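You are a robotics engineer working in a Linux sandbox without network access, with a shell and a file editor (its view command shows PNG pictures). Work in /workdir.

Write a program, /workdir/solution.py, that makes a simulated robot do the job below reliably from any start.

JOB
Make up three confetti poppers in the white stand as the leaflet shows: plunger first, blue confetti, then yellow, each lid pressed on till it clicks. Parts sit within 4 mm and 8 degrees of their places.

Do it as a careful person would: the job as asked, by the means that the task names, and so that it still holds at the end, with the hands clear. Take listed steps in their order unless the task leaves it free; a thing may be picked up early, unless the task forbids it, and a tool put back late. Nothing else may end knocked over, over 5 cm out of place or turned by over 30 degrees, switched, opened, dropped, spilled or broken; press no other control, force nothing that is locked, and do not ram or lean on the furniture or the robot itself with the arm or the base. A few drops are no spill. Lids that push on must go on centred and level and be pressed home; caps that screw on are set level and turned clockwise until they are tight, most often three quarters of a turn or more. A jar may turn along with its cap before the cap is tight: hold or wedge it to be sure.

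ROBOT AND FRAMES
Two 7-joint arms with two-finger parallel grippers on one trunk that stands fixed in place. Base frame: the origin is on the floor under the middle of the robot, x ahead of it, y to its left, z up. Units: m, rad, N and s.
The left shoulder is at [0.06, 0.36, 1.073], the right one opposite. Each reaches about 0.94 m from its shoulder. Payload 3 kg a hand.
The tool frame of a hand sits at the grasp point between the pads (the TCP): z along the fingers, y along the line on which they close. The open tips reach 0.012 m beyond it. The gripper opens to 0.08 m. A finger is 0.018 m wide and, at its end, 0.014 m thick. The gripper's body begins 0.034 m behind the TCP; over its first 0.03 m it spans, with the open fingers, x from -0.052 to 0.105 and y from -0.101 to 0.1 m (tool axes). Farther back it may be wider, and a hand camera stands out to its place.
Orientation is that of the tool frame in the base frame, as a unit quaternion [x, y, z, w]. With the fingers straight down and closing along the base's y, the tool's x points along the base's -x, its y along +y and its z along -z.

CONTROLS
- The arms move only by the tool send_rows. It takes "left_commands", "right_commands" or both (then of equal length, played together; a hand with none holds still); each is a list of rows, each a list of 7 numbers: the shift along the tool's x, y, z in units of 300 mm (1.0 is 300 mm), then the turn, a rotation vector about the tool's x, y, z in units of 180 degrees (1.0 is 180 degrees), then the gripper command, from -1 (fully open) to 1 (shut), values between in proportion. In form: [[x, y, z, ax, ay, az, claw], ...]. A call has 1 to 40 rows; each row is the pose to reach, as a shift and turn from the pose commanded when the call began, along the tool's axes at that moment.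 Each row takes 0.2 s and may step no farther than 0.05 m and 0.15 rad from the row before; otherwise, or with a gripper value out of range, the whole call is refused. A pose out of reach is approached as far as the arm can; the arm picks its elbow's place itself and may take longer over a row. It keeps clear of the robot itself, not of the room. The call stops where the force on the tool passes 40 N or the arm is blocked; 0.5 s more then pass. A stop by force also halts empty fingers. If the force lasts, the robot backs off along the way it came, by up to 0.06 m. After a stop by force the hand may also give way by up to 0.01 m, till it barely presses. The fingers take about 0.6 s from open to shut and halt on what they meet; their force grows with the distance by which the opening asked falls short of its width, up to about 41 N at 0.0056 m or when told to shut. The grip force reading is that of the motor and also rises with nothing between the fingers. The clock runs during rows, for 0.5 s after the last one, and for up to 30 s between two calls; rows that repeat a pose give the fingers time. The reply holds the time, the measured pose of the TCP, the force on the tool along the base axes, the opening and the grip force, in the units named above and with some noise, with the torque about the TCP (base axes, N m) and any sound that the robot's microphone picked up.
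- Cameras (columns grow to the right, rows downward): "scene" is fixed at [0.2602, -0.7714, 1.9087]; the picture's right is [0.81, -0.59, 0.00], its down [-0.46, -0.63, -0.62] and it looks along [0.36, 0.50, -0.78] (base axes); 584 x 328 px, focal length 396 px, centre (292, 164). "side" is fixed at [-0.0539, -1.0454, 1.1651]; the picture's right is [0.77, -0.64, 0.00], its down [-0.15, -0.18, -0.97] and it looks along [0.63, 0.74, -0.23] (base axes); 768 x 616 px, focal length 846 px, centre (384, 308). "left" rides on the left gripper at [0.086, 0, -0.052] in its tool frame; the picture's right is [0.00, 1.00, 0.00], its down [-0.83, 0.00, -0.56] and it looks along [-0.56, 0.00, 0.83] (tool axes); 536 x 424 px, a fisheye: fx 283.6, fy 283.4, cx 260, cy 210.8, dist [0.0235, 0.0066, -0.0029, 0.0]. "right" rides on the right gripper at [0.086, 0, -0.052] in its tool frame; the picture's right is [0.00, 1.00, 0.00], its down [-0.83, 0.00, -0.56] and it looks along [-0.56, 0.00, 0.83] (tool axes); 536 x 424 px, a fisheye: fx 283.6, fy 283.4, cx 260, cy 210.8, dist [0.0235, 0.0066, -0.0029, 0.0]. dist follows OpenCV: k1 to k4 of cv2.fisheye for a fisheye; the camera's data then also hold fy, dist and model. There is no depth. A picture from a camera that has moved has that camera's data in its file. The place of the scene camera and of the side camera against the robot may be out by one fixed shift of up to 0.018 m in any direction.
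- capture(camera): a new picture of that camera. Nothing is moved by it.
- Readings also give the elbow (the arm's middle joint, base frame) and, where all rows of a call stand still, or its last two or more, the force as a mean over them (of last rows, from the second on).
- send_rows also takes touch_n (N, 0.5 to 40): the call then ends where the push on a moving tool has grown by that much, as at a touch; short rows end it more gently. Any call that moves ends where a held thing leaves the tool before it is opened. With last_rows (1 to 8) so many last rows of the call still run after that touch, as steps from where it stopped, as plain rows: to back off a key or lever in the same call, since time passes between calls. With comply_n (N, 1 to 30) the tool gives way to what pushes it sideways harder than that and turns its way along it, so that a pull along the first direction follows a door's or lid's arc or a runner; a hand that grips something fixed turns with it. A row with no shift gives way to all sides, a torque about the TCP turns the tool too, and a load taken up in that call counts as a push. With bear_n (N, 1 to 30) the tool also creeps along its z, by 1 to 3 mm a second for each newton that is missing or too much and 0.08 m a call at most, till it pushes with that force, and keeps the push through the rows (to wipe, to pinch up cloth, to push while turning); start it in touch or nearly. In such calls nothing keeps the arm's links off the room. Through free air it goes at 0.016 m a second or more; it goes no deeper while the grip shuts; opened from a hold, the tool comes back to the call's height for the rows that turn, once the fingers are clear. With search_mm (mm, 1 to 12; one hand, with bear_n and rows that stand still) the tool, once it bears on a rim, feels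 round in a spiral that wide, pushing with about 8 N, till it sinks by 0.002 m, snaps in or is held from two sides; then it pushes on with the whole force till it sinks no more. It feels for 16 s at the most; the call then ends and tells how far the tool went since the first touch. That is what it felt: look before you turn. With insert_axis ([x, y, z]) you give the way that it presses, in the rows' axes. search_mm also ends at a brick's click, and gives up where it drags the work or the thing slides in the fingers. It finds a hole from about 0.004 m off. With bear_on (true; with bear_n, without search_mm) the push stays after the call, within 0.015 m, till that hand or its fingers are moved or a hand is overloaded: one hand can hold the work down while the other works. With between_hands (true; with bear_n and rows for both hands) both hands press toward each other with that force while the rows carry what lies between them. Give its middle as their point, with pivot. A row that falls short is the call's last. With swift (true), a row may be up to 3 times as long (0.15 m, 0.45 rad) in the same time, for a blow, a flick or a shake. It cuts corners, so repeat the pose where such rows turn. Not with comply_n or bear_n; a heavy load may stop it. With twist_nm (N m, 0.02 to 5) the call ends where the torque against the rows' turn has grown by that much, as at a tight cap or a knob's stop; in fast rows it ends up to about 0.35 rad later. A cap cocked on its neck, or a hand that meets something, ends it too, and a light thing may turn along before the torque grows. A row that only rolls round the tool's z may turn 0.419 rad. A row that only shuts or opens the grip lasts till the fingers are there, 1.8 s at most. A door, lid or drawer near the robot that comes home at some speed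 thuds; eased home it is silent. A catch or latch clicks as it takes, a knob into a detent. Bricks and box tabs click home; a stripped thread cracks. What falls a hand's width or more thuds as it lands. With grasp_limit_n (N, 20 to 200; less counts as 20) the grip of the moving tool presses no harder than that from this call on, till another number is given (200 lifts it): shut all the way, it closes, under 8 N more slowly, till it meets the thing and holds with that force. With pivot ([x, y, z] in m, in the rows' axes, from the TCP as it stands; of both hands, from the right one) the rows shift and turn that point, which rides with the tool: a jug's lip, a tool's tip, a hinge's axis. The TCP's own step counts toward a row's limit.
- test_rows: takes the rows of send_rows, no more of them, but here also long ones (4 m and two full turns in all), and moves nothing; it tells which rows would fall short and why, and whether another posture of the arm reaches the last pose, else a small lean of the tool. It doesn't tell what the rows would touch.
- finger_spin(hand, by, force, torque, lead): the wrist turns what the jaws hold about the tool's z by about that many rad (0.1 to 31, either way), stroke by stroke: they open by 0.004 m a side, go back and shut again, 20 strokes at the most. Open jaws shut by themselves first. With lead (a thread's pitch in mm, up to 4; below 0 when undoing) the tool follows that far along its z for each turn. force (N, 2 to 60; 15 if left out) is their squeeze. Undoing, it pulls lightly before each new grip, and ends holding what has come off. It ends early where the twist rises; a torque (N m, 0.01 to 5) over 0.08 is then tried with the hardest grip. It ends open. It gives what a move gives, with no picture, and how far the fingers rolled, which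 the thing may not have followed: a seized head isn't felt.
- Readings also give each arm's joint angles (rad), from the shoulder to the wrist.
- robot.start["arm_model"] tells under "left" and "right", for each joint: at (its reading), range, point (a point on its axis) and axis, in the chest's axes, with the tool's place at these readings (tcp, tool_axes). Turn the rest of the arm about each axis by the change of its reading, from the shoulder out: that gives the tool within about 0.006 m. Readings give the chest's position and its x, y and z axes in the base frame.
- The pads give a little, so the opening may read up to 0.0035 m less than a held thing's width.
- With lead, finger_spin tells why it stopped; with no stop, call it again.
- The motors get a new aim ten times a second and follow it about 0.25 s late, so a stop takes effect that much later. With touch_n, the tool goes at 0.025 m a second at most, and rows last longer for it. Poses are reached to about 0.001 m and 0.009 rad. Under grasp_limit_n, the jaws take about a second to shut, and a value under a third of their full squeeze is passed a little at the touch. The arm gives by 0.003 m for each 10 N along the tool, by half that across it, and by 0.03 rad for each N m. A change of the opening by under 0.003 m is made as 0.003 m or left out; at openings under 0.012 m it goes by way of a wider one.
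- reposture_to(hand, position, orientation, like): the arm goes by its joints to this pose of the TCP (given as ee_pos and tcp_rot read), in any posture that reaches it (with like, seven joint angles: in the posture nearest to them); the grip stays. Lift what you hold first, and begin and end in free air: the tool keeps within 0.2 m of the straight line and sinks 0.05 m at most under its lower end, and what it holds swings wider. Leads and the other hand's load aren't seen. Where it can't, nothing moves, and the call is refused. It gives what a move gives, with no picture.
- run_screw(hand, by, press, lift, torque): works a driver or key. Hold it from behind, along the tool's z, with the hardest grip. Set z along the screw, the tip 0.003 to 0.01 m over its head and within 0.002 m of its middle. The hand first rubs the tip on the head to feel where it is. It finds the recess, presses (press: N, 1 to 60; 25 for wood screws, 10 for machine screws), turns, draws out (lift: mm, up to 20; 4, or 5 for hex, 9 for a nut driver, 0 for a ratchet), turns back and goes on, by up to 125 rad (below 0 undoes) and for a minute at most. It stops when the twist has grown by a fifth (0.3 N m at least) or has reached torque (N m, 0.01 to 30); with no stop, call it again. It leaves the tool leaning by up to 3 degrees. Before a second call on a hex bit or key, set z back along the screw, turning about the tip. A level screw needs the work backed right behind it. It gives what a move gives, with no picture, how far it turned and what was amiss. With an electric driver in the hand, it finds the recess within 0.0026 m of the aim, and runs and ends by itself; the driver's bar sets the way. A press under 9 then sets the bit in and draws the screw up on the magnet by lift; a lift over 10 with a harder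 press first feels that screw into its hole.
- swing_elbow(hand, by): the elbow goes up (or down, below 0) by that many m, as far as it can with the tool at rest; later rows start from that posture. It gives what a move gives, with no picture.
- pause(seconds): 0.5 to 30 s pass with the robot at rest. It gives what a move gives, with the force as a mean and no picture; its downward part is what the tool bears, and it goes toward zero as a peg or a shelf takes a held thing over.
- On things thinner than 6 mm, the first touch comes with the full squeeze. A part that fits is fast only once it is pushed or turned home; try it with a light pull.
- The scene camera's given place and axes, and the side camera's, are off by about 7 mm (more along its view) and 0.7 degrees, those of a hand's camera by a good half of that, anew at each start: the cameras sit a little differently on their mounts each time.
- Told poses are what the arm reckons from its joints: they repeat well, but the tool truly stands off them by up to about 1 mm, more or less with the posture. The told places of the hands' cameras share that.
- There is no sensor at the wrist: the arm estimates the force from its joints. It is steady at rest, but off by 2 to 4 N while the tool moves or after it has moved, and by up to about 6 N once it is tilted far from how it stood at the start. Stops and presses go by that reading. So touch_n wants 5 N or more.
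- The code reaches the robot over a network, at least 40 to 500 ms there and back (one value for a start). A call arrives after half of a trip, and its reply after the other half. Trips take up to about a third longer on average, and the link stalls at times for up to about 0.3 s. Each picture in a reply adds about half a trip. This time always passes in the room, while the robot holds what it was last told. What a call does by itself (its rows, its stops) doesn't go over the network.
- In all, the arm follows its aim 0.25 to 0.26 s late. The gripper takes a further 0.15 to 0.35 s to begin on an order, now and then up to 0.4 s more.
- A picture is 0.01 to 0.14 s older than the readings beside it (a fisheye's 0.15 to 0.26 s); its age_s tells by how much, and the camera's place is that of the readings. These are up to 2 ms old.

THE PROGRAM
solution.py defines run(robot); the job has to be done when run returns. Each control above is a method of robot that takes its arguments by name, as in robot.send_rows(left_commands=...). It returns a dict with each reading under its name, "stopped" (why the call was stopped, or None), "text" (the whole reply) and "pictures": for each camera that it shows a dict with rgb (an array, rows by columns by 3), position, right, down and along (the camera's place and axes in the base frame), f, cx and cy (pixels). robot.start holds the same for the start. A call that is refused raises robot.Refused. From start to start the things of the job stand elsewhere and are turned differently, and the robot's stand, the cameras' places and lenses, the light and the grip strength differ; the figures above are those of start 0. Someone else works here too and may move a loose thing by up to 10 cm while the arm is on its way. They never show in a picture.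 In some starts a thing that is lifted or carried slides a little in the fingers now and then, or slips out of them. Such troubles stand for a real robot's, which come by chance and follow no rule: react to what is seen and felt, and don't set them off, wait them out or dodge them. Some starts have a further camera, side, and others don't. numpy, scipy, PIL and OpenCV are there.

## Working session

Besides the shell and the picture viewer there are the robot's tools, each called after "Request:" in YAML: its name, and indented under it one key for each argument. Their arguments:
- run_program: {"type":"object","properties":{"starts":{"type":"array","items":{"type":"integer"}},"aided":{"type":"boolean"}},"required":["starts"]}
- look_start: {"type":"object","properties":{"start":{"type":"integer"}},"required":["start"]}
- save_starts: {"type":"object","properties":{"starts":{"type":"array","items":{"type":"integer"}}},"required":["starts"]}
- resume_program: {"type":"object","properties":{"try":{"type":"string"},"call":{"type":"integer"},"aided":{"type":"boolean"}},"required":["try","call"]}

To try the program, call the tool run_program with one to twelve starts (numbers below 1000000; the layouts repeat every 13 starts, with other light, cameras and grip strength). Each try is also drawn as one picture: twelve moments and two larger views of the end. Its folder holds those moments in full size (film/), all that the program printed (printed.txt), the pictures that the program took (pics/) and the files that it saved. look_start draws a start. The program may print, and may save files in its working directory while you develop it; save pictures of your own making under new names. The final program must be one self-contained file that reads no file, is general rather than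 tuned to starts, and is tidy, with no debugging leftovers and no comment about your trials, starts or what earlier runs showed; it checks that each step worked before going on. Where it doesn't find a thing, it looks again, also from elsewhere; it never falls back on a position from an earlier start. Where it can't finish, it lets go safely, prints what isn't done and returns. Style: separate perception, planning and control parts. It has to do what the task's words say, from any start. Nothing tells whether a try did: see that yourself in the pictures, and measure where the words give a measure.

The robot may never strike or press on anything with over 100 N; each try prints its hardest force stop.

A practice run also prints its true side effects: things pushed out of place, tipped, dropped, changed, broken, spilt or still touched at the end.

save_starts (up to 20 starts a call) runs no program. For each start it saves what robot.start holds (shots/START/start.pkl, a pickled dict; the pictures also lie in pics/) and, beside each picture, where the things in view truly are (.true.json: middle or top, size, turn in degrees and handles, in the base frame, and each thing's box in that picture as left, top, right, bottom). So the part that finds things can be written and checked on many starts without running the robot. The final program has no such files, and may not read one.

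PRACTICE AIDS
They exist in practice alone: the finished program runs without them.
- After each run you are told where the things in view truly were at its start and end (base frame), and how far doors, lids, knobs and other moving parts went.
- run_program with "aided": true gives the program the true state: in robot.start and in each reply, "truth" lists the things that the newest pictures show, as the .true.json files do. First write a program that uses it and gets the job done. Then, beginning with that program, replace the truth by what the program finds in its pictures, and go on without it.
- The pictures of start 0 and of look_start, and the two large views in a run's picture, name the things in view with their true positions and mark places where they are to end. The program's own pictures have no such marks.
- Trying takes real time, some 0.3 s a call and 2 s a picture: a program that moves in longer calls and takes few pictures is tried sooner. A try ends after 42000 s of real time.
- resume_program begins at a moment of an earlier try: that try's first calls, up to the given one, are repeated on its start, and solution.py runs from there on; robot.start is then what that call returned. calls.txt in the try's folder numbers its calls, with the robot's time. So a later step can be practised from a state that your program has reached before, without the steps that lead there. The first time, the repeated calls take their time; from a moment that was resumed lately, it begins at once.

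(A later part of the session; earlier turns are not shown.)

```bash
cd /workdir && cat src/00_head.py src/10_geometry.py src/20_models.py
```

```text
"""Makes up three confetti poppers in the white stand: tubes, plungers, blue, yellow, lids.

The file has these parts: geometry, models of the kit and the robot, perception, planning, control, the job.
Everything is located with the hand cameras, by fitting the known shapes to the edges in their pictures.
"""
import copy
import itertools

import cv2
import numpy as np
from scipy import ndimage
from scipy.linalg import block_diag
from scipy.spatial.transform import Rotation

# ---------------------------------------------------------------- geometry

UP = np.array([0.0, 0.0, 1.0])


def unit(v):
    v = np.asarray(v, float)
    return v / (np.linalg.norm(v, axis=-1, keepdims=True) + 1e-12)


def turn(angle, axis):
    """Rotation matrices about the coordinate axis 0, 1 or 2."""
    angle = np.asarray(angle, float)
    i, j = (axis + 1) % 3, (axis + 2) % 3
    rot = np.zeros(angle.shape + (3, 3))
    rot[..., axis, axis] = 1.0
    rot[..., i, i] = rot[..., j, j] = np.cos(angle)
    rot[..., j, i] = np.sin(angle)
    rot[..., i, j] = -rot[..., j, i]
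    return rot


def from_rotvec(vector):
    return cv2.Rodrigues(np.asarray(vector, float))[0]


def to_rotvec(rot):
    return Rotation.from_matrix(rot).as_rotvec()


def angle_between(a, b):
    return float(np.arccos(np.clip(unit(a) @ unit(b), -1.0, 1.0)))


def heading(azimuth):
    return np.array([np.cos(azimuth), np.sin(azimuth), 0.0])


def frame_along(axis):
    """A rotation whose z is the axis and whose x is level."""
    z = unit(axis)
    x = np.array([-z[1], z[0], 0.0]) if abs(z[2]) < 0.9999 else np.array([z[2], 0.0, -z[0]])
    x = unit(x)
    return np.array([x, np.cross(z, x), z]).T


class Pose:
    """A rigid transform: position p and rotation matrix R."""

    def __init__(self, p=(0.0, 0.0, 0.0), R=None):
        self.p = np.array(p, float)
        self.R = np.eye(3) if R is None else np.array(R, float)

    def __matmul__(self, other):
        return Pose(self.apply(other.p), self.R @ other.R)

    @property
    def axis(self):
        return self.R[:, 2]

    def apply(self, points):
        return np.asarray(points, float) @ self.R.T + self.p

    def local(self, points):
        return (np.asarray(points, float) - self.p) @ self.R

    def inverse(self):
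        return Pose(-self.p @ self.R, self.R.T)

    def shifted(self, by):
        return Pose(self.p + by, self.R)

    def nudged(self, step):
        """Moved by a shift and a rotation vector, both in its own axes."""
        return self @ Pose(step[:3], from_rotvec(step[3:]))


class Solid:
    """A box, or with round=True a cylinder about its z, given by its half sizes."""

    def __init__(self, pose, half, round=False):
        self.pose, self.half, self.round = pose, np.array(half, float), round
        self.radius = float(np.linalg.norm(self.half[1:] if round else self.half))

    def moved(self, pose):
        return Solid(pose @ self.pose, self.half, self.round)

    def distance(self, points):
        """Signed distance of the points from the surface."""
        q = self.pose.local(points)
        if self.round:
            q = np.stack([np.hypot(q[..., 0], q[..., 1]), q[..., 2]], -1)
        d = np.abs(q) - (self.half[1:] if self.round else self.half)
        return np.linalg.norm(np.maximum(d, 0.0), axis=-1) + np.minimum(d.max(-1), 0.0)

    def hides(self, eye, points, inset=0.0003):
        """Whether the solid, less an inset, lies between the eye and each point."""
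        origin = self.pose.local(eye)
        ray = self.pose.local(points) - origin
        ray[np.abs(ray) < 1e-12] = 1e-12
        half = self.half - inset
        a, b = (-half - origin) / ray, (half - origin) / ray
        enter, leave = np.minimum(a, b).max(-1), np.maximum(a, b).min(-1)
        if self.round:
            flat = (ray[..., :2] ** 2).sum(-1)
            middle = -(ray[..., :2] @ origin[:2]) / flat
            square = middle ** 2 - (origin[:2] @ origin[:2] - half[0] ** 2) / flat
            span = np.sqrt(np.maximum(square, 0.0))
            enter, leave = np.maximum(enter, middle - span), np.minimum(leave, middle + span)
        return np.maximum(enter, 0.0) < np.minimum(leave, 1.0)


def box(x, y, z):
    """A box from its three ranges."""
    ranges = np.array([x, y, z], float)
    return Solid(Pose(ranges.mean(1)), np.abs(np.diff(ranges)[:, 0]) / 2)


def cylinder(radius, z):
    return Solid(Pose([0.0, 0.0, np.mean(z)]), [radius, radius, abs(z[1] - z[0]) / 2], round=True)


def line_outline(start, end, count):
    """Points along a line, each with its tangent: an array of count x 2 x 3."""
    start, end = np.array(start, float), np.array(end, float)
    share = (np.arange(count)[:, None] + 1.0) / (count + 1)
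    return np.stack([start + share * (end - start), np.tile(unit(end - start), (count, 1))], 1)


def circle_outline(centre, radius, count):
    angle = (np.arange(count) + 0.5) * 2 * np.pi / count
    out = np.stack([np.cos(angle), np.sin(angle), 0 * angle], 1)
    return np.stack([centre + radius * out, out[:, [1, 0, 2]] * [-1, 1, 0]], 1)


def flank_outline(eye, radius, z, count):
    """The two sides of a cylinder about the z axis, as the eye sees them."""
    away = np.hypot(eye[0], eye[1])
    if away < 1.05 * radius:
        return np.zeros((0, 2, 3))
    sides = np.arctan2(eye[1], eye[0]) + np.arccos(radius / away) * np.array([-1, 1])
    return np.concatenate([line_outline(radius * heading(a) + z[0] * UP, radius * heading(a) + z[1] * UP, count)
                           for a in sides])


def rectangle_outline(x, y, z, spacing):
    corners = np.array([[x[0], y[0], z], [x[1], y[0], z], [x[1], y[1], z], [x[0], y[1], z]])
    return np.concatenate([line_outline(a, b, max(4, int(np.linalg.norm(b - a) / spacing)))
                           for a, b in zip(corners, np.roll(corners, -1, 0))])
# ---------------------------------------------------------------- models of the kit and the robot

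class RoundShape:
    """A part that is round about its z, which points up once it is fitted. The origin is its middle.

    Sections are (radius, from, to). Those that are seen stop short of bevels; rings are further edges (radius, z).
    """

    def __init__(self, name, sections, seen, clear=(), rings=()):
        self.name = name
        self.solids = [cylinder(r, ends) for r, *ends in sections]
        self.opaque = [cylinder(r, ends) for r, *ends in seen]
        self.radius = max(section[0] for section in sections)
        self.top = max(section[2] for section in sections)
        self.sections = sections
        self.flanks = list(seen) + list(clear)
        rings = [(r, z) for r, *ends in self.flanks for z in ends] + list(rings)
        self.rings = np.concatenate([circle_outline(z * UP, r, int(20 + 800 * r)) for r, z in rings])

    def outline(self, eye):
        return np.concatenate([self.rings] + [flank_outline(eye, r, (a, b), int(2 + 250 * (b - a)))
                                              for r, a, b in self.flanks])


class FlatShape:
    """A fixture of blocks whose top faces and drilled holes give its outline."""

    def __init__(self, name, blocks, holes, hidden=()):
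        self.name = name
        self.solids = self.opaque = [box(*block) for block in list(blocks) + list(hidden)]
        self.edges = np.concatenate([rectangle_outline(x, y, z[1], 0.01) for x, y, z in blocks]
                                    + [circle_outline(centre, r, int(8 + 1900 * r)) for centre, r in holes])

    def outline(self, eye):
        return self.edges


HOLE_ROW = (-0.085, 0.0, 0.085)
BOARD_THICKNESS = 0.009
STAND_HEIGHT = 0.082
NOZZLE_FOOT, TUBE_FOOT, TUBE_FLOOR = -0.0415, -0.0285, -0.0225
TUBE_BORE, DISC_THICKNESS = 0.021, 0.008

BOARD = FlatShape("board",
                  [((-0.16, 0.16), (-0.43, 0.43), (-BOARD_THICKNESS, 0.0)),
                   ((-0.075, -0.045), (0.175, 0.395), (0.0, 0.040)),
                   ((0.068, 0.122), (0.165, 0.405), (0.0, 0.016))],
                  [((-0.06, 0.285 + y, 0.040), 0.0033) for y in HOLE_ROW]
                  + [((0.095, 0.285 + y, 0.016), 0.0085) for y in HOLE_ROW])
STAND = FlatShape("stand",
                  [((-0.032, 0.032), (-0.135, 0.135), (0.070, STAND_HEIGHT)),
                   ((-0.05, 0.05), (-0.135, 0.135), (0.0, 0.012))],
                  [((0.0, y, STAND_HEIGHT), 0.0085) for y in HOLE_ROW],
                  [((-0.032, 0.032), (side * 0.123, side * 0.135), (0.0, 0.075)) for side in (-1, 1)])
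TUBE = RoundShape("tube", [(0.008, NOZZLE_FOOT, TUBE_FOOT), (0.0235, TUBE_FOOT, 0.0415)], [(0.008, -0.0408, TUBE_FOOT)],
                  clear=[(0.0234, TUBE_FOOT, 0.0415)], rings=[(TUBE_BORE, 0.0413), (0.0235, TUBE_FLOOR), (0.0032, TUBE_FOOT)])
PLUNGER = RoundShape("plunger", [(0.02, 0.032, 0.04), (0.003, -0.04, 0.032)],
                     [(0.0199, 0.032, 0.0398), (0.003, -0.0395, 0.032)])
BLUE = RoundShape("blue confetti", [(0.019, -0.013, 0.013)], [(0.0187, -0.0126, 0.012)])
YELLOW = RoundShape("yellow confetti", [(0.019, -0.013, 0.013)], [(0.0187, -0.0126, 0.012)])
LID = RoundShape("lid", [(0.027, -0.006, 0.006)], [(0.0269, -0.006, 0.005)])

# The tilts at which the parts rest on level ground.
PLUNGER_LEAN = np.arctan2(2 * PLUNGER.top - DISC_THICKNESS, PLUNGER.radius - 0.003)
RESTING_TILTS = {TUBE: (0.0, np.pi / 2, np.pi), PLUNGER: (PLUNGER_LEAN, np.pi), BLUE: (0.0, np.pi / 2),
                 YELLOW: (0.0, np.pi / 2), LID: (0.0, np.pi)}

BENCH = box((-0.20, 0.50), (-0.45, 0.75), (-0.06, -BOARD_THICKNESS))
KEEP_OUT = [box((0.0, 0.15), (-0.425, 0.17), (0.0, 0.32)).moved(Pose([0.186, 0.0, -0.009], turn(0.47, 1))),  # leaflet
            box((0.174, 0.60), (-1.30, -0.468), (-0.75, 1.10)),  # shelves
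            box((-0.75, -0.22), (0.70, 1.30), (-0.75, 0.33))]  # chair


class Body:
    """A shape at a pose in the base frame."""

    def __init__(self, shape, pose):
        self.shape, self.pose = shape, pose

    def solids(self):
        return [solid.moved(self.pose) for solid in self.shape.solids]

    def opaque(self):
        return [solid.moved(self.pose) for solid in self.shape.opaque]

    def at(self, height):
        """The point of its axis at that height over its origin."""
        return self.pose.p + height * self.pose.axis

    def lowest(self):
        """The height of a round body's lowest point."""
        slant = np.hypot(*self.pose.axis[:2])
        return min(self.at(z)[2] - radius * slant for radius, *ends in self.shape.sections for z in ends)


PAD_CENTRE, PAD_HALF = 0.003, 0.009
FINGERTIP_EDGE = np.array([-0.008, 0.0, 0.012])
HAND_BODY = [box((-0.022, 0.022), (-0.102, 0.102), (-0.050, -0.034)),
             box((-0.030, 0.030), (-0.102, 0.102), (-0.110, -0.050)),
             box((-0.052, -0.028), (-0.017, 0.017), (-0.083, -0.044))]
HAND_FITTINGS = [box((0.075, 0.116), (-0.018, 0.018), (-0.085, -0.044)),  # camera
                 box((0.030, 0.080), (-0.008, 0.008), (-0.100, -0.068)),  # its stalk
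                 box((-0.030, 0.030), (-0.090, 0.090), (-0.155, -0.110))]  # cable and grip


def finger_solids(opening):
    """The fingers in the tool frame, from the tips to the roots."""
    steps = [(PAD_HALF, (0.0, 0.0145), (-0.006, 0.012)), (0.010, (0.007, 0.021), (-0.017, -0.006)),
             (0.0105, (0.010, 0.026), (-0.034, -0.017))]
    return [box((-x, x), side * (opening / 2 + np.array(y)), z) for x, y, z in steps for side in (-1, 1)]


SIDES = {"left": 1, "right": -1}
JOINT_RANGE = np.array([[-2.862, 2.862], [-1.727, 1.727], [-2.862, 2.862], [0.5, 3.036],
                        [-2.862, 2.862], [-0.575, 3.124], [-3.647, 2.076]])
UPPER_ARM, FOREARM = np.array([0.0825, 0.0, 0.316]), np.array([-0.0825, 0.0, 0.384])
WRIST_TO_TOOL = np.array([-0.088, 0.0, 0.207])


class ArmModel:
    """Kinematics of one arm. The left one is the mirror image of the right."""

    def __init__(self, name, start):
        self.side = SIDES[name]
        self.shoulder = np.array(start["chest position"]) + start["arm_model"][name]["point"][0]

    def forward(self, q):
        """Tool position, tool rotation, elbow and wrist for joint angles (... x 7)."""
        q, m = np.asarray(q, float), -self.side
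        rot = turn(m * q[..., 0], 2) @ turn(q[..., 1], 1) @ turn(m * q[..., 2], 2)
        elbow = self.shoulder + rot @ UPPER_ARM
        rot = rot @ turn(q[..., 3], 1)
        wrist = elbow + rot @ FOREARM
        rot = rot @ turn(m * q[..., 4], 2) @ turn(q[..., 5], 1)
        return wrist + rot @ WRIST_TO_TOOL, rot @ turn(m * q[..., 6], 2), elbow, wrist

    def tool(self, q):
        return Pose(*self.forward(q)[:2])

    def postures(self, pose, step=0.02):
        """All postures that reach the pose, found in closed form for each angle of the last joint."""
        m = -self.side
        q7 = np.arange(*JOINT_RANGE[6], step)
        flange = pose.R @ turn(-m * q7, 2)
        span = pose.p - flange @ WRIST_TO_TOOL - self.shoulder
        upper, fore = np.linalg.norm(UPPER_ARM), np.linalg.norm(FOREARM)
        bend = ((span ** 2).sum(1) - upper ** 2 - fore ** 2) / (2 * upper * fore)
        q4 = np.arccos(np.clip(bend, -1, 1)) + angle_between(UPPER_ARM, FOREARM)
        in_forearm = turn(-q4, 1) @ UPPER_ARM + FOREARM
        in_flange = np.einsum("nji,nj->ni", flange, span)
        ratio = in_forearm[:, 2] / np.hypot(in_flange[:, 0], in_flange[:, 2])
        keep = (np.abs(bend) < 1) & (np.abs(ratio) < 1)
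        q7, q4, flange, in_forearm, in_flange, ratio = (a[keep] for a in (q7, q4, flange, in_forearm, in_flange, ratio))
        found = []
        for branch in (1, -1):
            q6 = np.arctan2(-in_flange[:, 0], in_flange[:, 2]) + branch * np.arccos(ratio)
            across = np.einsum("nij,nj->ni", turn(q6, 1), in_flange) * np.sign(in_forearm[:, :1])
            q5 = -np.arctan2(across[:, 1], across[:, 0])
            rot = flange @ turn(-q6, 1) @ turn(-q5, 2) @ turn(-q4, 1)
            for s in (1, -1):
                q1, q3 = np.arctan2(s * rot[:, 1, 2], s * rot[:, 0, 2]), np.arctan2(s * rot[:, 2, 1], -s * rot[:, 2, 0])
                q2 = s * np.arccos(np.clip(rot[:, 2, 2], -1, 1))
                found.append(np.stack([m * q1, q2, m * q3, q4, m * q5, (q6 + 2) % (2 * np.pi) - 2, q7], 1))
        q = np.concatenate(found)
        return q[((q > JOINT_RANGE[:, 0]) & (q < JOINT_RANGE[:, 1])).all(1)]
```

```bash
cd /workdir && cat src/30_vision.py src/32_fixtures.py
```

```text
# ---------------------------------------------------------------- perception: pictures and edge fitting

class Mount:
    """How a hand camera truly sits, as a correction to its told place, and the tint that it gives to white."""

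    def __init__(self):
        self.pose = Pose()
        self.white = np.zeros(2)


def sample(image, uv):
    """Image values at subpixel positions (... x 2)."""
    flat = np.asarray(uv, np.float32).reshape(-1, 2)
    width = 1024
    padded = np.resize(flat, (-(-max(len(flat), 1) // width), width, 2))
    values = cv2.remap(image, padded, None, cv2.INTER_LINEAR, borderMode=cv2.BORDER_REPLICATE)
    return values.reshape((-1,) + image.shape[2:])[:len(flat)].reshape(uv.shape[:-1] + image.shape[2:])


class View:
    """A picture of a hand's fisheye camera, with the tool pose and opening that it was taken at."""

    def __init__(self, picture, mount, tool, opening):
        axes = np.array([picture["right"], picture["down"], picture["along"]], float).T
        self.told = Pose(picture["position"], Rotation.from_matrix(axes).as_matrix())
        self.mount, self.tool, self.opening = mount, tool, opening
        self.focal = np.array([picture["f"], picture["fy"]])
        self.centre = np.array([picture["cx"], picture["cy"]])
        self.lens = np.append(np.array(picture["dist"], float)[::-1], 1.0)
        self.rgb = picture["rgb"].astype(np.float32)
        self.size = np.array(self.rgb.shape[1::-1])
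        self.hand = [solid.moved(tool) for solid in finger_solids(opening) + HAND_BODY]
        self.cache = {}

    @property
    def pose(self):
        return self.told @ self.mount.pose

    def in_tool_frame(self):
        """The same picture for things that are posed in the frame of the tool."""
        view = copy.copy(self)
        view.told, view.tool = self.tool.inverse() @ self.told, Pose()
        view.hand = finger_solids(self.opening) + HAND_BODY
        return view

    def project(self, points):
        c = self.pose.local(points)
        off_axis = np.hypot(c[..., 0], c[..., 1]) + 1e-12
        angle = np.minimum(np.arctan2(off_axis, c[..., 2]), 1.5)
        return c[..., :2] * (angle * np.polyval(self.lens, angle ** 2) / off_axis)[..., None] * self.focal + self.centre

    def rays(self, uv):
        flat = (uv - self.centre) / self.focal
        bent = angle = np.linalg.norm(flat, axis=-1, keepdims=True) + 1e-12
        for _ in range(6):
            angle = bent / np.polyval(self.lens, angle ** 2)
        return np.concatenate([flat / bent * np.sin(angle), np.cos(angle)], -1) @ self.pose.R.T

    def framed(self, uv):
        return ((uv > 5) & (uv < self.size - 6)).all(-1) & (np.linalg.norm(uv - self.centre, axis=-1) < 295)

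    def sees(self, points, blockers=()):
        """Which points are in the picture and hidden by neither the hand nor the blockers."""
        seen = self.framed(self.project(points))
        eye = self.pose.p
        for solids, inset in ((self.hand, -0.001), (blockers, 0.0002)):
            for solid in solids:
                seen[seen] = ~solid.hides(eye, points[seen], inset)
        return seen

    def edge_field(self):
        """Per pixel a vector at twice the angle of the edge's normal, of length 1 at a clear edge."""
        if "edges" not in self.cache:
            log = np.log(cv2.GaussianBlur(self.rgb, (0, 0), 0.8) + 25.0)
            gx, gy = cv2.Sobel(log, -1, 1, 0, scale=0.125), cv2.Sobel(log, -1, 0, 1, scale=0.125)
            xx, yy, xy = (cv2.GaussianBlur(t.sum(2), (0, 0), 0.8) for t in (gx * gx, gy * gy, gx * gy))
            grain = 4.0 * np.percentile(xx + yy, 25) + 5e-5
            self.cache["edges"] = np.dstack([xx - yy, 2 * xy]) / (xx + yy + grain)[..., None]
        return self.cache["edges"]

    def nearest_edges(self, uv, normals, reach):
        """For each point the offset along its normal to the likeliest edge, and a weight for that edge."""
        steps = np.arange(-np.ceil(reach) - 1.5, np.ceil(reach) + 1.6, 0.5)
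        line = uv[:, None] + steps[:, None] * normals[:, None]
        along = (normals[:, ::-1] * [-1, 1])[:, None]
        profile = np.mean([sample(self.rgb, line + k * along) for k in (-1.3, 0.0, 1.3)], 0)
        slope = np.linalg.norm(profile[:, 4:] - profile[:, :-4], axis=2)
        before, here, after, steps = slope[:, :-2], slope[:, 1:-1], slope[:, 2:], steps[3:-3]
        contrast = here / (profile.mean((1, 2))[:, None] + 25.0)
        merit = np.sqrt(contrast) * ((here >= before) & (here >= after)) * np.exp(-(steps / reach) ** 2)
        best = np.arange(len(uv)), merit.argmax(1)
        curve = np.minimum(before[best] - 2 * here[best] + after[best], -1e-6)
        offset = steps[best[1]] + np.clip(0.25 * (before[best] - after[best]) / curve, -0.25, 0.25)
        return offset, np.clip(contrast[best] / 0.08 - 0.25, 0.0, 1.0) * (merit[best] > 0)


def visible_outline(body, view, blockers):
    """The points of a body's outline that the view shows, and the outline's normals in the picture."""
    outline = body.shape.outline(body.pose.local(view.pose.p))
    points, tangents = body.pose.apply(outline[:, 0]), outline[:, 1] @ body.pose.R.T
    seen = view.sees(points, body.opaque() + list(blockers))
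    points, tangents = points[seen], tangents[seen]
    along = unit(view.project(points + 1e-4 * tangents) - view.project(points))
    return points, along[:, ::-1] * [-1, 1]


def edge_support(body, views, blockers=(), shifts=None):
    """How well edges in the views bear out the body's outline, from 0 to 1; for each shift if any are given."""
    moves = np.zeros((1, 3)) if shifts is None else shifts
    total, count = np.zeros(len(moves)), 20
    for view in views:
        points, normals = visible_outline(body, view, blockers)
        doubled = np.stack([normals[:, 0] ** 2 - normals[:, 1] ** 2, 2 * normals[:, 0] * normals[:, 1]], 1)
        if len(points):
            total += (sample(view.edge_field(), view.project(points + moves[:, None])) * doubled).sum((1, 2))
            count += len(points)
    return float(total[0] / count) if shifts is None else total / count


class Prior:
    """Where something is expected, with the spreads of its shift and turn along the given axes."""

    def __init__(self, pose, shift, twist, axes=np.eye(3)):
        self.pose = pose
        self.weight = np.zeros((6, 6))
        for k, spread in ((0, shift), (3, twist)):
            self.weight[k:k + 3, k:k + 3] = axes @ np.diag(np.ones(3) / np.square(spread)) @ axes.T

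    def pull(self, pose):
        return np.append(self.pose.p - pose.p, to_rotvec(self.pose.R @ pose.R.T))


def align(priors, views, blockers=(), reaches=(4, 3, 2, 1.5), mount=None):
    """Moves the bodies (the keys of priors) till their outlines lie on edges; also corrects the mount if given."""
    bodies = list(priors)
    if mount is not None:
        priors = {**priors, mount: Prior(Pose(), 0.006, 0.01)}
    for reach in reaches:
        slopes, offsets, weights = [], [], []
        for (k, body), view in itertools.product(enumerate(bodies), views):
            others = [solid for other in bodies if other is not body for solid in other.opaque()]
            points, normals = visible_outline(body, view, others + list(blockers))
            if len(points) < 3:
                continue
            uv, camera = view.project(points), view.pose
            offset, weight = view.nearest_edges(uv, normals, reach)
            gain = ((view.project(points + 1e-5 * np.eye(3)[:, None]) - uv) * normals).sum(2).T / 1e-5
            slope = np.zeros((len(points), 6 * len(priors)))
            slope[:, 6 * k:6 * k + 6] = np.hstack([gain, np.cross(points - body.pose.p, gain)])
            if mount is not None:
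                slope[:, -6:] = -np.hstack([gain @ view.told.R, np.cross(points - camera.p, gain) @ view.told.R])
            slopes.append(slope)
            offsets.append(offset)
            weights.append(weight)
        if not slopes:
            return
        slope, offset, weight = np.concatenate(slopes), np.concatenate(offsets), np.concatenate(weights)
        stiffness = block_diag(*[prior.weight for prior in priors.values()])
        pull = stiffness @ np.concatenate([prior.pull(thing.pose) for thing, prior in priors.items()])
        step = np.zeros(slope.shape[1])
        for scale in (1.0, 0.6, 0.4, 0.3, 0.3):
            w = weight / (1 + ((offset - slope @ step) / (scale * reach)) ** 2)
            step = np.linalg.solve(slope.T @ (slope * w[:, None]) + stiffness, slope.T @ (w * offset) + pull)
        for thing, move in zip(priors, step.reshape(-1, 6)):
            thing.pose = Pose(thing.pose.p + move[:3], from_rotvec(move[3:]) @ thing.pose.R)


def level_prior(body, shift=0.02, height=0.01):
    """For something that stands level, with its place and heading free."""
    yaw = np.arctan2(body.pose.R[1, 0], body.pose.R[0, 0])
    return Prior(Pose(body.pose.p, turn(yaw, 2)), [shift, shift, height], [2e-4, 2e-4, 0.2])


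def shift_grid(reach, step, axes=np.eye(3)[:2]):
    """Shifts on a square grid along the axes."""
    ticks = np.arange(-round(reach / step), round(reach / step) + 1) * step
    return np.array(list(itertools.product(ticks, repeat=len(axes)))) @ np.asarray(axes)
# ---------------------------------------------------------------- perception: board and stand

WORK_HEIGHT = 0.75


def top_down(views, measure, x, y, height):
    """A per-pixel measure, averaged over the views, on a level grid; NaN where no view sees it."""
    grid = np.stack(np.meshgrid(x, y, [height], indexing="ij"), -1)[:, :, 0]
    total, count = np.zeros(grid.shape[:2]), np.zeros(grid.shape[:2])
    for view in views:
        seen = view.sees(grid.reshape(-1, 3)).reshape(count.shape)
        total += seen * sample(measure(view), view.project(grid))
        count += seen
    return np.where(count > 0, total / np.maximum(count, 1), np.nan)


def search_plane(shape, pattern, views, measure, centre, height, reach, yaws):
    """The level pose about a centre at which the measure looks most like pattern(local points)."""
    cell = 0.005
    half = np.max([np.abs(solid.pose.p) + solid.half for solid in shape.solids], 0)[:2] + 0.06
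    x, y = (centre[k] + np.arange(-half[k] - reach[k], half[k] + reach[k], cell) for k in (0, 1))
    field = top_down(views, measure, x, y, height)
    field = np.nan_to_num(field - np.nanmean(field)).astype(np.float32)
    local = np.stack(np.meshgrid(*(np.arange(-h, h, cell) for h in half), [0.0], indexing="ij"), -1)[:, :, 0]
    best = (-np.inf, None)
    for yaw in yaws:
        match = cv2.matchTemplate(field, pattern(local @ turn(yaw, 2)).astype(np.float32), cv2.TM_CCORR)
        i, j = np.unravel_index(match.argmax(), match.shape)
        if match[i, j] > best[0]:
            best = (match[i, j], Pose([x[i] + half[0], y[j] + half[1], centre[2]], turn(yaw, 2)))
    return Body(shape, best[1])


def tint(view):
    """Per pixel, how much bluer than red and how much greener than purple it is, whatever its brightness."""
    red, green, blue = np.moveaxis(np.log(cv2.GaussianBlur(view.rgb, (0, 0), 0.7) + 8.0), -1, 0)
    return np.dstack([blue - red, green - (red + blue) / 2])


def coolness(view):
    """High on the blue-grey mat, low on wood."""
    return np.clip(tint(view)[..., 0], -0.4, 0.15)


def paleness(view):
    """High on white things: the level of the darkest colour channel."""
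    return np.log(cv2.GaussianBlur(view.rgb, (0, 0), 0.7).min(2) + 10.0)


def inner_against_rim(points, half, rim):
    """+ within a rectangle, - in a band round it, summing to nothing."""
    outside = (np.abs(points[..., :2]) - half).max(-1)
    inner, band = (outside < 0) & (outside > -rim), (outside > 0) & (outside < rim)
    return inner / inner.sum() - band / band.sum()


def settle(body, views, blockers=()):
    """Refines a rough level pose by its edges."""
    for reach, step in ((0.018, 0.003), (0.003, 0.0015)):
        shifts = shift_grid(reach, step)
        body.pose = body.pose.shifted(shifts[edge_support(body, views, blockers, shifts).argmax()])
    align({body: level_prior(body)}, views, blockers, (8, 6, 4, 3, 2))
    return body


def find_board(views):
    board = search_plane(BOARD, lambda points: inner_against_rim(points, (0.16, 0.43), 0.035), views, coolness,
                         (0.75, 0.0, WORK_HEIGHT), WORK_HEIGHT, (0.12, 0.3), np.radians(np.arange(-12, 13, 2)))
    return settle(board, views)


def find_stand(views, board):
    stand = search_plane(STAND, lambda points: inner_against_rim(points, (0.032, 0.135), 0.03), views, paleness,
                         board.pose.p, board.pose.p[2] + STAND_HEIGHT, (0.15, 0.2), np.radians(np.arange(-30, 31, 3)))
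    return settle(stand, views)


def white_of(stand, views):
    """The tint of the stand's top."""
    points = stand.pose.apply([(x, y, STAND_HEIGHT + 0.001) for x in (-0.02, 0.02) for y in np.linspace(-0.12, 0.12, 9)])
    return np.median(np.concatenate([sample(tint(view), view.project(points))[view.sees(points)] for view in views]), 0)
```

```bash
cd /workdir && cat src/34_parts.py src/36_closeup.py src/40_scene.py
```

```text
# ---------------------------------------------------------------- perception: loose parts

TINTS = {BLUE: (0.95, -0.01), YELLOW: (-1.08, 0.38), LID: (-0.24, -0.39)}
SEARCH_AREA = ((-0.21, 0.24), (-0.47, 0.72))
CELL = 0.004


def likeness(view, shape):
    """Per pixel, from 0 to 1, how much it looks like the shape: its tint, or white in a patch of the right size."""
    if shape not in view.cache:
        off = np.linalg.norm((tint(view) - view.mount.white - TINTS.get(shape, 0.0)) * [1.0, 1.5], axis=2)
        like = np.clip((0.4 - off) / 0.1 if shape in TINTS else (0.22 - off) / 0.08, 0.0, 1.0)
        if shape not in TINTS:
            pale = paleness(view)
            window, contrast = (61, 0.14) if shape is PLUNGER else (27, 0.10)
            around = cv2.medianBlur((pale * 45).astype(np.uint8), window) / 45.0
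            like = np.clip((pale - around - 0.04) / contrast, 0.0, like)
        if shape is TUBE:
            like = cv2.morphologyEx(like, cv2.MORPH_CLOSE, np.ones((9, 9), np.uint8))
        view.cache[shape] = like.astype(np.float32)
    return view.cache[shape]


def consensus(points, shape, views, blockers):
    """For each point, how far the views that see it agree that it has the shape's colour."""
    values = np.zeros((len(views), len(points)), np.float32)
    for value, view in zip(values, views):
        uv = view.project(points)
        value[:] = sample(likeness(view, shape), uv) * view.framed(uv)
    likely = np.flatnonzero(values.sum(0) > 0.9)
    seen = np.array([view.sees(points[likely], blockers) for view in views])
    agreed = np.zeros(len(points), np.float32)
    agreed[likely] = (values[:, likely] * seen).sum(0) / np.maximum(seen.sum(0), 2.5)
    return agreed


class Volume:
    """The consensus on a colour over a grid in the board's frame."""

    def __init__(self, shape, views, board, fixtures, area, top):
        ticks = [np.arange(a, b, CELL) for a, b in (*area, (-0.006, top))]
        grid = board.pose.apply(np.stack(np.meshgrid(*ticks, indexing="ij"), -1))
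        self.points, self.frame = grid.reshape(-1, 3), Pose(grid[0, 0, 0], board.pose.R)
        self.flat = consensus(self.points, shape, views, fixtures)
        self.values = self.flat.reshape(grid.shape[:3])
        self.erase(fixtures + [solid.moved(board.pose) for solid in KEEP_OUT], 0.002)

    def erase(self, solids, margin):
        for solid in solids:
            filled = np.flatnonzero(self.flat)
            self.flat[filled[solid.distance(self.points[filled]) < margin]] = 0.0

    def streaks(self, points):
        """How much the consensus at each point stands out from that around it."""
        ridges = np.maximum(self.values - ndimage.uniform_filter(self.values, 5), 0.0)
        return ndimage.map_coordinates(ridges, np.moveaxis(self.frame.local(points) / CELL, -1, 0), order=1)

    def peaks(self, size, count):
        """The middles of the densest blobs of about that size."""
        smooth = ndimage.gaussian_filter(self.values ** 2, size / CELL, mode="constant")
        tops = np.flatnonzero((smooth == ndimage.maximum_filter(smooth, 5)) & (smooth > 0.02))
        return self.points[tops[np.argsort(-smooth.ravel()[tops])[:count]]]


def directions(tilts, spacing):
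    """Unit vectors at these tilts from the vertical, all round; in degrees."""
    rings = [(np.radians(tilt), max(1, round(360 * np.sin(np.radians(tilt)) / spacing))) for tilt in tilts]
    return np.array([np.sin(tilt) * heading(2 * np.pi * k / count) + np.cos(tilt) * UP
                     for tilt, count in rings for k in range(count)])


def free_prior(body, shift=0.01, twist=0.2):
    """For a round part, whose turn about its own axis can't be seen."""
    return Prior(body.pose, shift, [twist, twist, 1e-3], body.pose.R)


def best_fit(candidates, views, blockers, shifts, keep=2):
    """The candidate body that, shifted and aligned, the edges bear out best, with that support."""
    ranked = []
    for body in candidates:
        support = edge_support(body, views, blockers, shifts)
        ranked.append((support.max(), Body(body.shape, body.pose.shifted(shifts[support.argmax()]))))
    fits = []
    for _, body in sorted(ranked, key=lambda item: -item[0])[:keep]:
        align({body: free_prior(body)}, views, blockers, (5, 4, 3, 2, 2))
        fits.append((edge_support(body, views, blockers), body))
    return max(fits, key=lambda item: item[0])


def coloured_guesses(shape, volume, seed):
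    return [Body(shape, Pose(seed, frame_along(axis))) for axis in directions((0, 22, 90), 30)]


def plunger_guesses(shape, volume, seed):
    """Plungers with the disc near the seed and the stem along a streak of white that leads away from it."""
    axes = directions(range(0, 181, 6), 6)
    centres = seed + shift_grid(0.012, 0.006, np.eye(3))
    stem = volume.streaks(centres[:, None, None] - axes[:, None] * np.linspace(0.022, 0.064, 7)[:, None])
    merit = np.sqrt(stem).mean(2)
    guesses = []
    while len(guesses) < 12 and merit.max() > 0.3:
        i, j = np.unravel_index(merit.argmax(), merit.shape)
        merit[:, axes @ axes[j] > 0.975] = 0.0
        guesses += [Body(shape, Pose(centres[i] - back * axes[j], frame_along(axes[j]))) for back in (0.024, 0.036, 0.048)]
    return guesses


def tube_guesses(shape, volume, seed):
    """Tubes with the white nozzle at the seed."""
    return [Body(shape, Pose(seed + (0.036 - 0.007 * axis[2]) * axis, frame_along(axis)))
            for axis in directions((0, 90), 8)]


# For each shape: its guesses, the size of its seeds, how high they may lie, and the least support that counts.
SEARCHES = {PLUNGER: (plunger_guesses, 0.006, 0.085, 0.40), TUBE: (tube_guesses, 0.003, 0.035, 0.29),
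            BLUE: (coloured_guesses, 0.011, 0.035, 0.42), YELLOW: (coloured_guesses, 0.011, 0.035, 0.42),
            LID: (coloured_guesses, 0.014, 0.025, 0.42)}


def witnesses(point, views):
    """The views that show a point from close by, of the camera that has most of them."""
    near = [view for view in views if np.linalg.norm(view.pose.p - point) < 0.5 and view.sees(point[None])[0]]
    return max(([view for view in near if view.mount is other.mount] for other in near), key=len, default=[])


def overlap(a, b):
    """How deep the axis of one round body lies in another body."""
    points = np.array([a.at(height) for height in np.linspace(-a.shape.top, a.shape.top, 9)])
    return -min(solid.distance(points).min() for solid in b.solids())


def find_parts(shape, count, views, board, others, area=SEARCH_AREA, above=0.0):
    """Up to count parts of the shape that lie in the area (board frame), apart from the bodies known already."""
    guesses, size, top, least = SEARCHES[shape]
    blockers = [solid for body in [board] + others for solid in body.opaque()]
    volume = Volume(shape, views, board, blockers, area, top + above)
    volume.erase([solid for body in others for solid in body.solids()], 0.004)
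    shifts = shift_grid(0.005, 0.0025, np.eye(3))
    fits = []
    for seed in volume.peaks(size, 10 + 4 * count):
        sure = [body for support, body in fits if support > least + 0.12]
        if len(sure) >= count or any(solid.distance(seed) < 0.006 for body in sure for solid in body.solids()):
            continue
        near, candidates = witnesses(seed, views), guesses(shape, volume, seed)
        if len(near) >= 2 and candidates:
            support, body = best_fit(candidates, near, blockers, shifts)
            lowest = board.pose.local(body.at(-body.shape.top * np.sign(body.pose.axis[2])))[2]
            if support > least and lowest > -BOARD_THICKNESS - 0.004:
                fits = sorted(fits + [(support, body)], key=lambda fit: -fit[0])
                fits = [fit for k, fit in enumerate(fits) if all(overlap(fit[1], other) < 0.002 for _, other in fits[:k])]
    return [body for _, body in fits[:count]]
# ---------------------------------------------------------------- perception: close looks

def refit(body, views, blockers, shift=0.002, twist=0.04):
    """A round body moved a little to agree with new views, and its support there."""
    fitted = Body(body.shape, body.pose)
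    align({fitted: free_prior(body, shift, twist)}, views, blockers, (6, 4, 3, 2, 1.5))
    return fitted, edge_support(fitted, views, blockers)


def rested(body, board):
    """The body set exactly at rest on the board or the bench, if it nearly is so; otherwise None."""
    axis = body.pose.axis
    tilt = min(RESTING_TILTS[body.shape], key=lambda tilt: abs(tilt - angle_between(axis, UP)))
    level = np.sin(tilt) * unit(axis * [1, 1, 0]) + np.cos(tilt) * UP
    pose = Pose(body.pose.p, least_turn(axis, level) @ body.pose.R)
    gap = min(board.pose.p[2] - np.array([0.0, BOARD_THICKNESS]) - Body(body.shape, pose).lowest(), key=abs)
    if abs(gap) < 0.004 and angle_between(axis, level) < (0.12 if body.shape in TINTS else 0.06):
        return Body(body.shape, pose.shifted(gap * UP))
    return None


def sight_part(part, views, board, blockers):
    """A loose part where close views show it; what rests on level ground keeps that height and tilt."""
    seen = rested(part, board)
    if seen is None:
        return refit(part, views, blockers)[0]
    align({seen: Prior(seen.pose, [0.003, 0.003, 5e-5], [1e-3, 1e-3, 0.04])}, views, blockers, (6, 4, 3, 2, 1.5))
    return seen


def refit_level(body, views, blockers, shift=0.002):
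    fitted = Body(body.shape, body.pose)
    align({fitted: level_prior(body, shift, 0.001)}, views, blockers, (5, 4, 3, 2, 1.5))
    return fitted, edge_support(fitted, views, blockers)


def settle_load(load, views, spread):
    """A held part aligned to views in the tool frame: the pads leave it free only to slide and turn between them."""
    fitted = Body(load.shape, load.pose)
    prior = Prior(load.pose, [spread, 0.001, spread], [0.005, 8 * spread, 0.005])
    align({fitted: prior}, views, (), (4, 3, 2, 1.5, 1.5))
    return fitted, edge_support(fitted, views)


def slid_load(load, views):
    """The best fit of a held part, and its support, wherever it may have slid to between the pads."""
    shifts = shift_grid(0.014, 0.001, np.eye(3)[[0, 2]])
    ranked = []
    for angle in np.radians(np.arange(-30, 31, 3)):
        pose = Pose(PAD_CENTRE * UP, turn(angle, 1)) @ Pose(-PAD_CENTRE * UP) @ load.pose
        merit = edge_support(Body(load.shape, pose), views, (), shifts)
        merit -= 0.2 * abs(angle) + 3.0 * np.linalg.norm(shifts, axis=1)
        ranked.append((merit.max(), Body(load.shape, pose.shifted(shifts[merit.argmax()]))))
    likeliest = sorted(ranked, key=lambda item: -item[0])[:2]
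    return max((settle_load(body, views, 0.002) for _, body in likeliest), key=lambda fit: fit[1])


def fit_load(load, views):
    """A held part (posed in the tool frame) where the views show it, its support, and whether it has slid."""
    views = [view.in_tool_frame() for view in views]
    stayed, moved = settle_load(load, views, 0.001), slid_load(load, views)
    log('    fit', stayed[1], moved[1], (moved[0].pose.p - load.pose.p) * 1e3, np.degrees(to_rotvec(least_turn(load.pose.axis, moved[0].pose.axis))))
    return (*moved, True) if moved[1] > stayed[1] + 0.07 else (*stayed, False)


def is_seated(body, views, blockers):
    """Whether the views show the part at its seat, rather than higher up or not at all."""
    heights, shifts = np.arange(-0.002, 0.08, 0.002), shift_grid(0.002, 0.001)
    support = [edge_support(Body(body.shape, body.pose.shifted(height * UP)), views, blockers, shifts).max()
               for height in heights]
    top = body.at(body.shape.top) + shift_grid(0.008, 0.004)
    colour = np.mean([sample(likeness(view, body.shape), view.project(top)) for view in views])
    log('    seated', max(support), heights[np.argmax(support)], colour)
    return heights[np.argmax(support)] < 0.007 and max(support) > 0.22 and (body.shape not in TINTS or colour > 0.5)
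# ---------------------------------------------------------------- what is known of the bench

ASSEMBLY = (TUBE, PLUNGER, BLUE, YELLOW, LID)
CEILING = 0.095
TUBE_RIM = TUBE.top
PLUNGER_NECK = PLUNGER.top - DISC_THICKNESS

# Heights of a part's middle over that of its tube: where it ends, and where the hand lets go of it.
SEATS = {TUBE: 0.0, PLUNGER: TUBE_FLOOR - PLUNGER_NECK, BLUE: TUBE_FLOOR + DISC_THICKNESS + BLUE.top,
         YELLOW: TUBE_FLOOR + DISC_THICKNESS + 3 * BLUE.top, LID: TUBE_RIM - 0.003}
RELEASES = {TUBE: 0.0, PLUNGER: TUBE_RIM - PLUNGER_NECK + 0.001, BLUE: TUBE_RIM + 0.005, YELLOW: TUBE_RIM + 0.005,
            LID: SEATS[LID]}
# Where in the tube's frame a part first has to find its way in.
MOUTHS = {TUBE: TUBE_FOOT, PLUNGER: TUBE_FLOOR, BLUE: TUBE_RIM, YELLOW: TUBE_RIM, LID: TUBE_RIM}


class Scene:
    """The board, the stand, the loose parts, and the parts fitted so far at each of the stand's holes."""

    def __init__(self, board, stand):
        self.board, self.stand = board, stand
        self.loose = []
        self.poppers = [[] for _ in HOLE_ROW]
        self.setbacks = []  # tool poses at which a step has failed

    def seat(self, hole, height=0.0):
        """The pose at that height over the middle of a tube that sits in the hole."""
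        return self.stand.pose @ Pose([0.0, HOLE_ROW[hole], STAND_HEIGHT - TUBE_FOOT + height])

    def fitted(self):
        return [Body(shape, self.seat(hole, SEATS[shape])) for hole, shapes in enumerate(self.poppers) for shape in shapes]

    def missing(self, shape):
        """How many parts of the shape are neither fitted nor known to lie somewhere."""
        return len(HOLE_ROW) - sum(body.shape is shape for body in self.fitted() + self.loose)

    def is_on_stand(self, part):
        return self.stand.pose.local(part.pose.p)[2] > STAND_HEIGHT

    def bodies(self, without=None):
        return [body for body in [self.board, self.stand] + self.fitted() + self.loose if body is not without]

    def blockers(self, without=None):
        return [solid for body in self.bodies(without) for solid in body.opaque()]

    def furniture(self):
        return [solid.moved(self.board.pose) for solid in KEEP_OUT]

    def surroundings(self, place, without=None):
        """For a part at that place: what carries it, which the hand may come close to, and what it keeps off."""
        ground, obstacles = [BENCH.moved(self.board.pose)], self.furniture()
        for body in self.bodies(without):
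            solids = body.solids()
            if body is self.board:
                ground.append(solids.pop(0))
            holds = body.shape is TUBE and body not in self.loose and solids[1].distance(place.pose.p) < 0.015
            (ground if holds else obstacles).extend(solids)
        return ground, obstacles

    def skyline(self):
        """The layer in which loose parts may stand, and all that stands out of it."""
        layer = box((-0.22, 0.22), (-0.47, 0.72), (-0.07, CEILING)).moved(self.board.pose)
        tall = [body for body in self.fitted() if body.shape in (TUBE, LID)]
        tall += [body for body in self.loose if layer.distance(body.at(body.shape.top)) > 0.0]
        return [layer] + [solid for body in tall for solid in body.solids()]

    def traffic(self):
        """What a travelling hand keeps clear of."""
        return self.skyline() + [BENCH.moved(self.board.pose)] + self.furniture()
```

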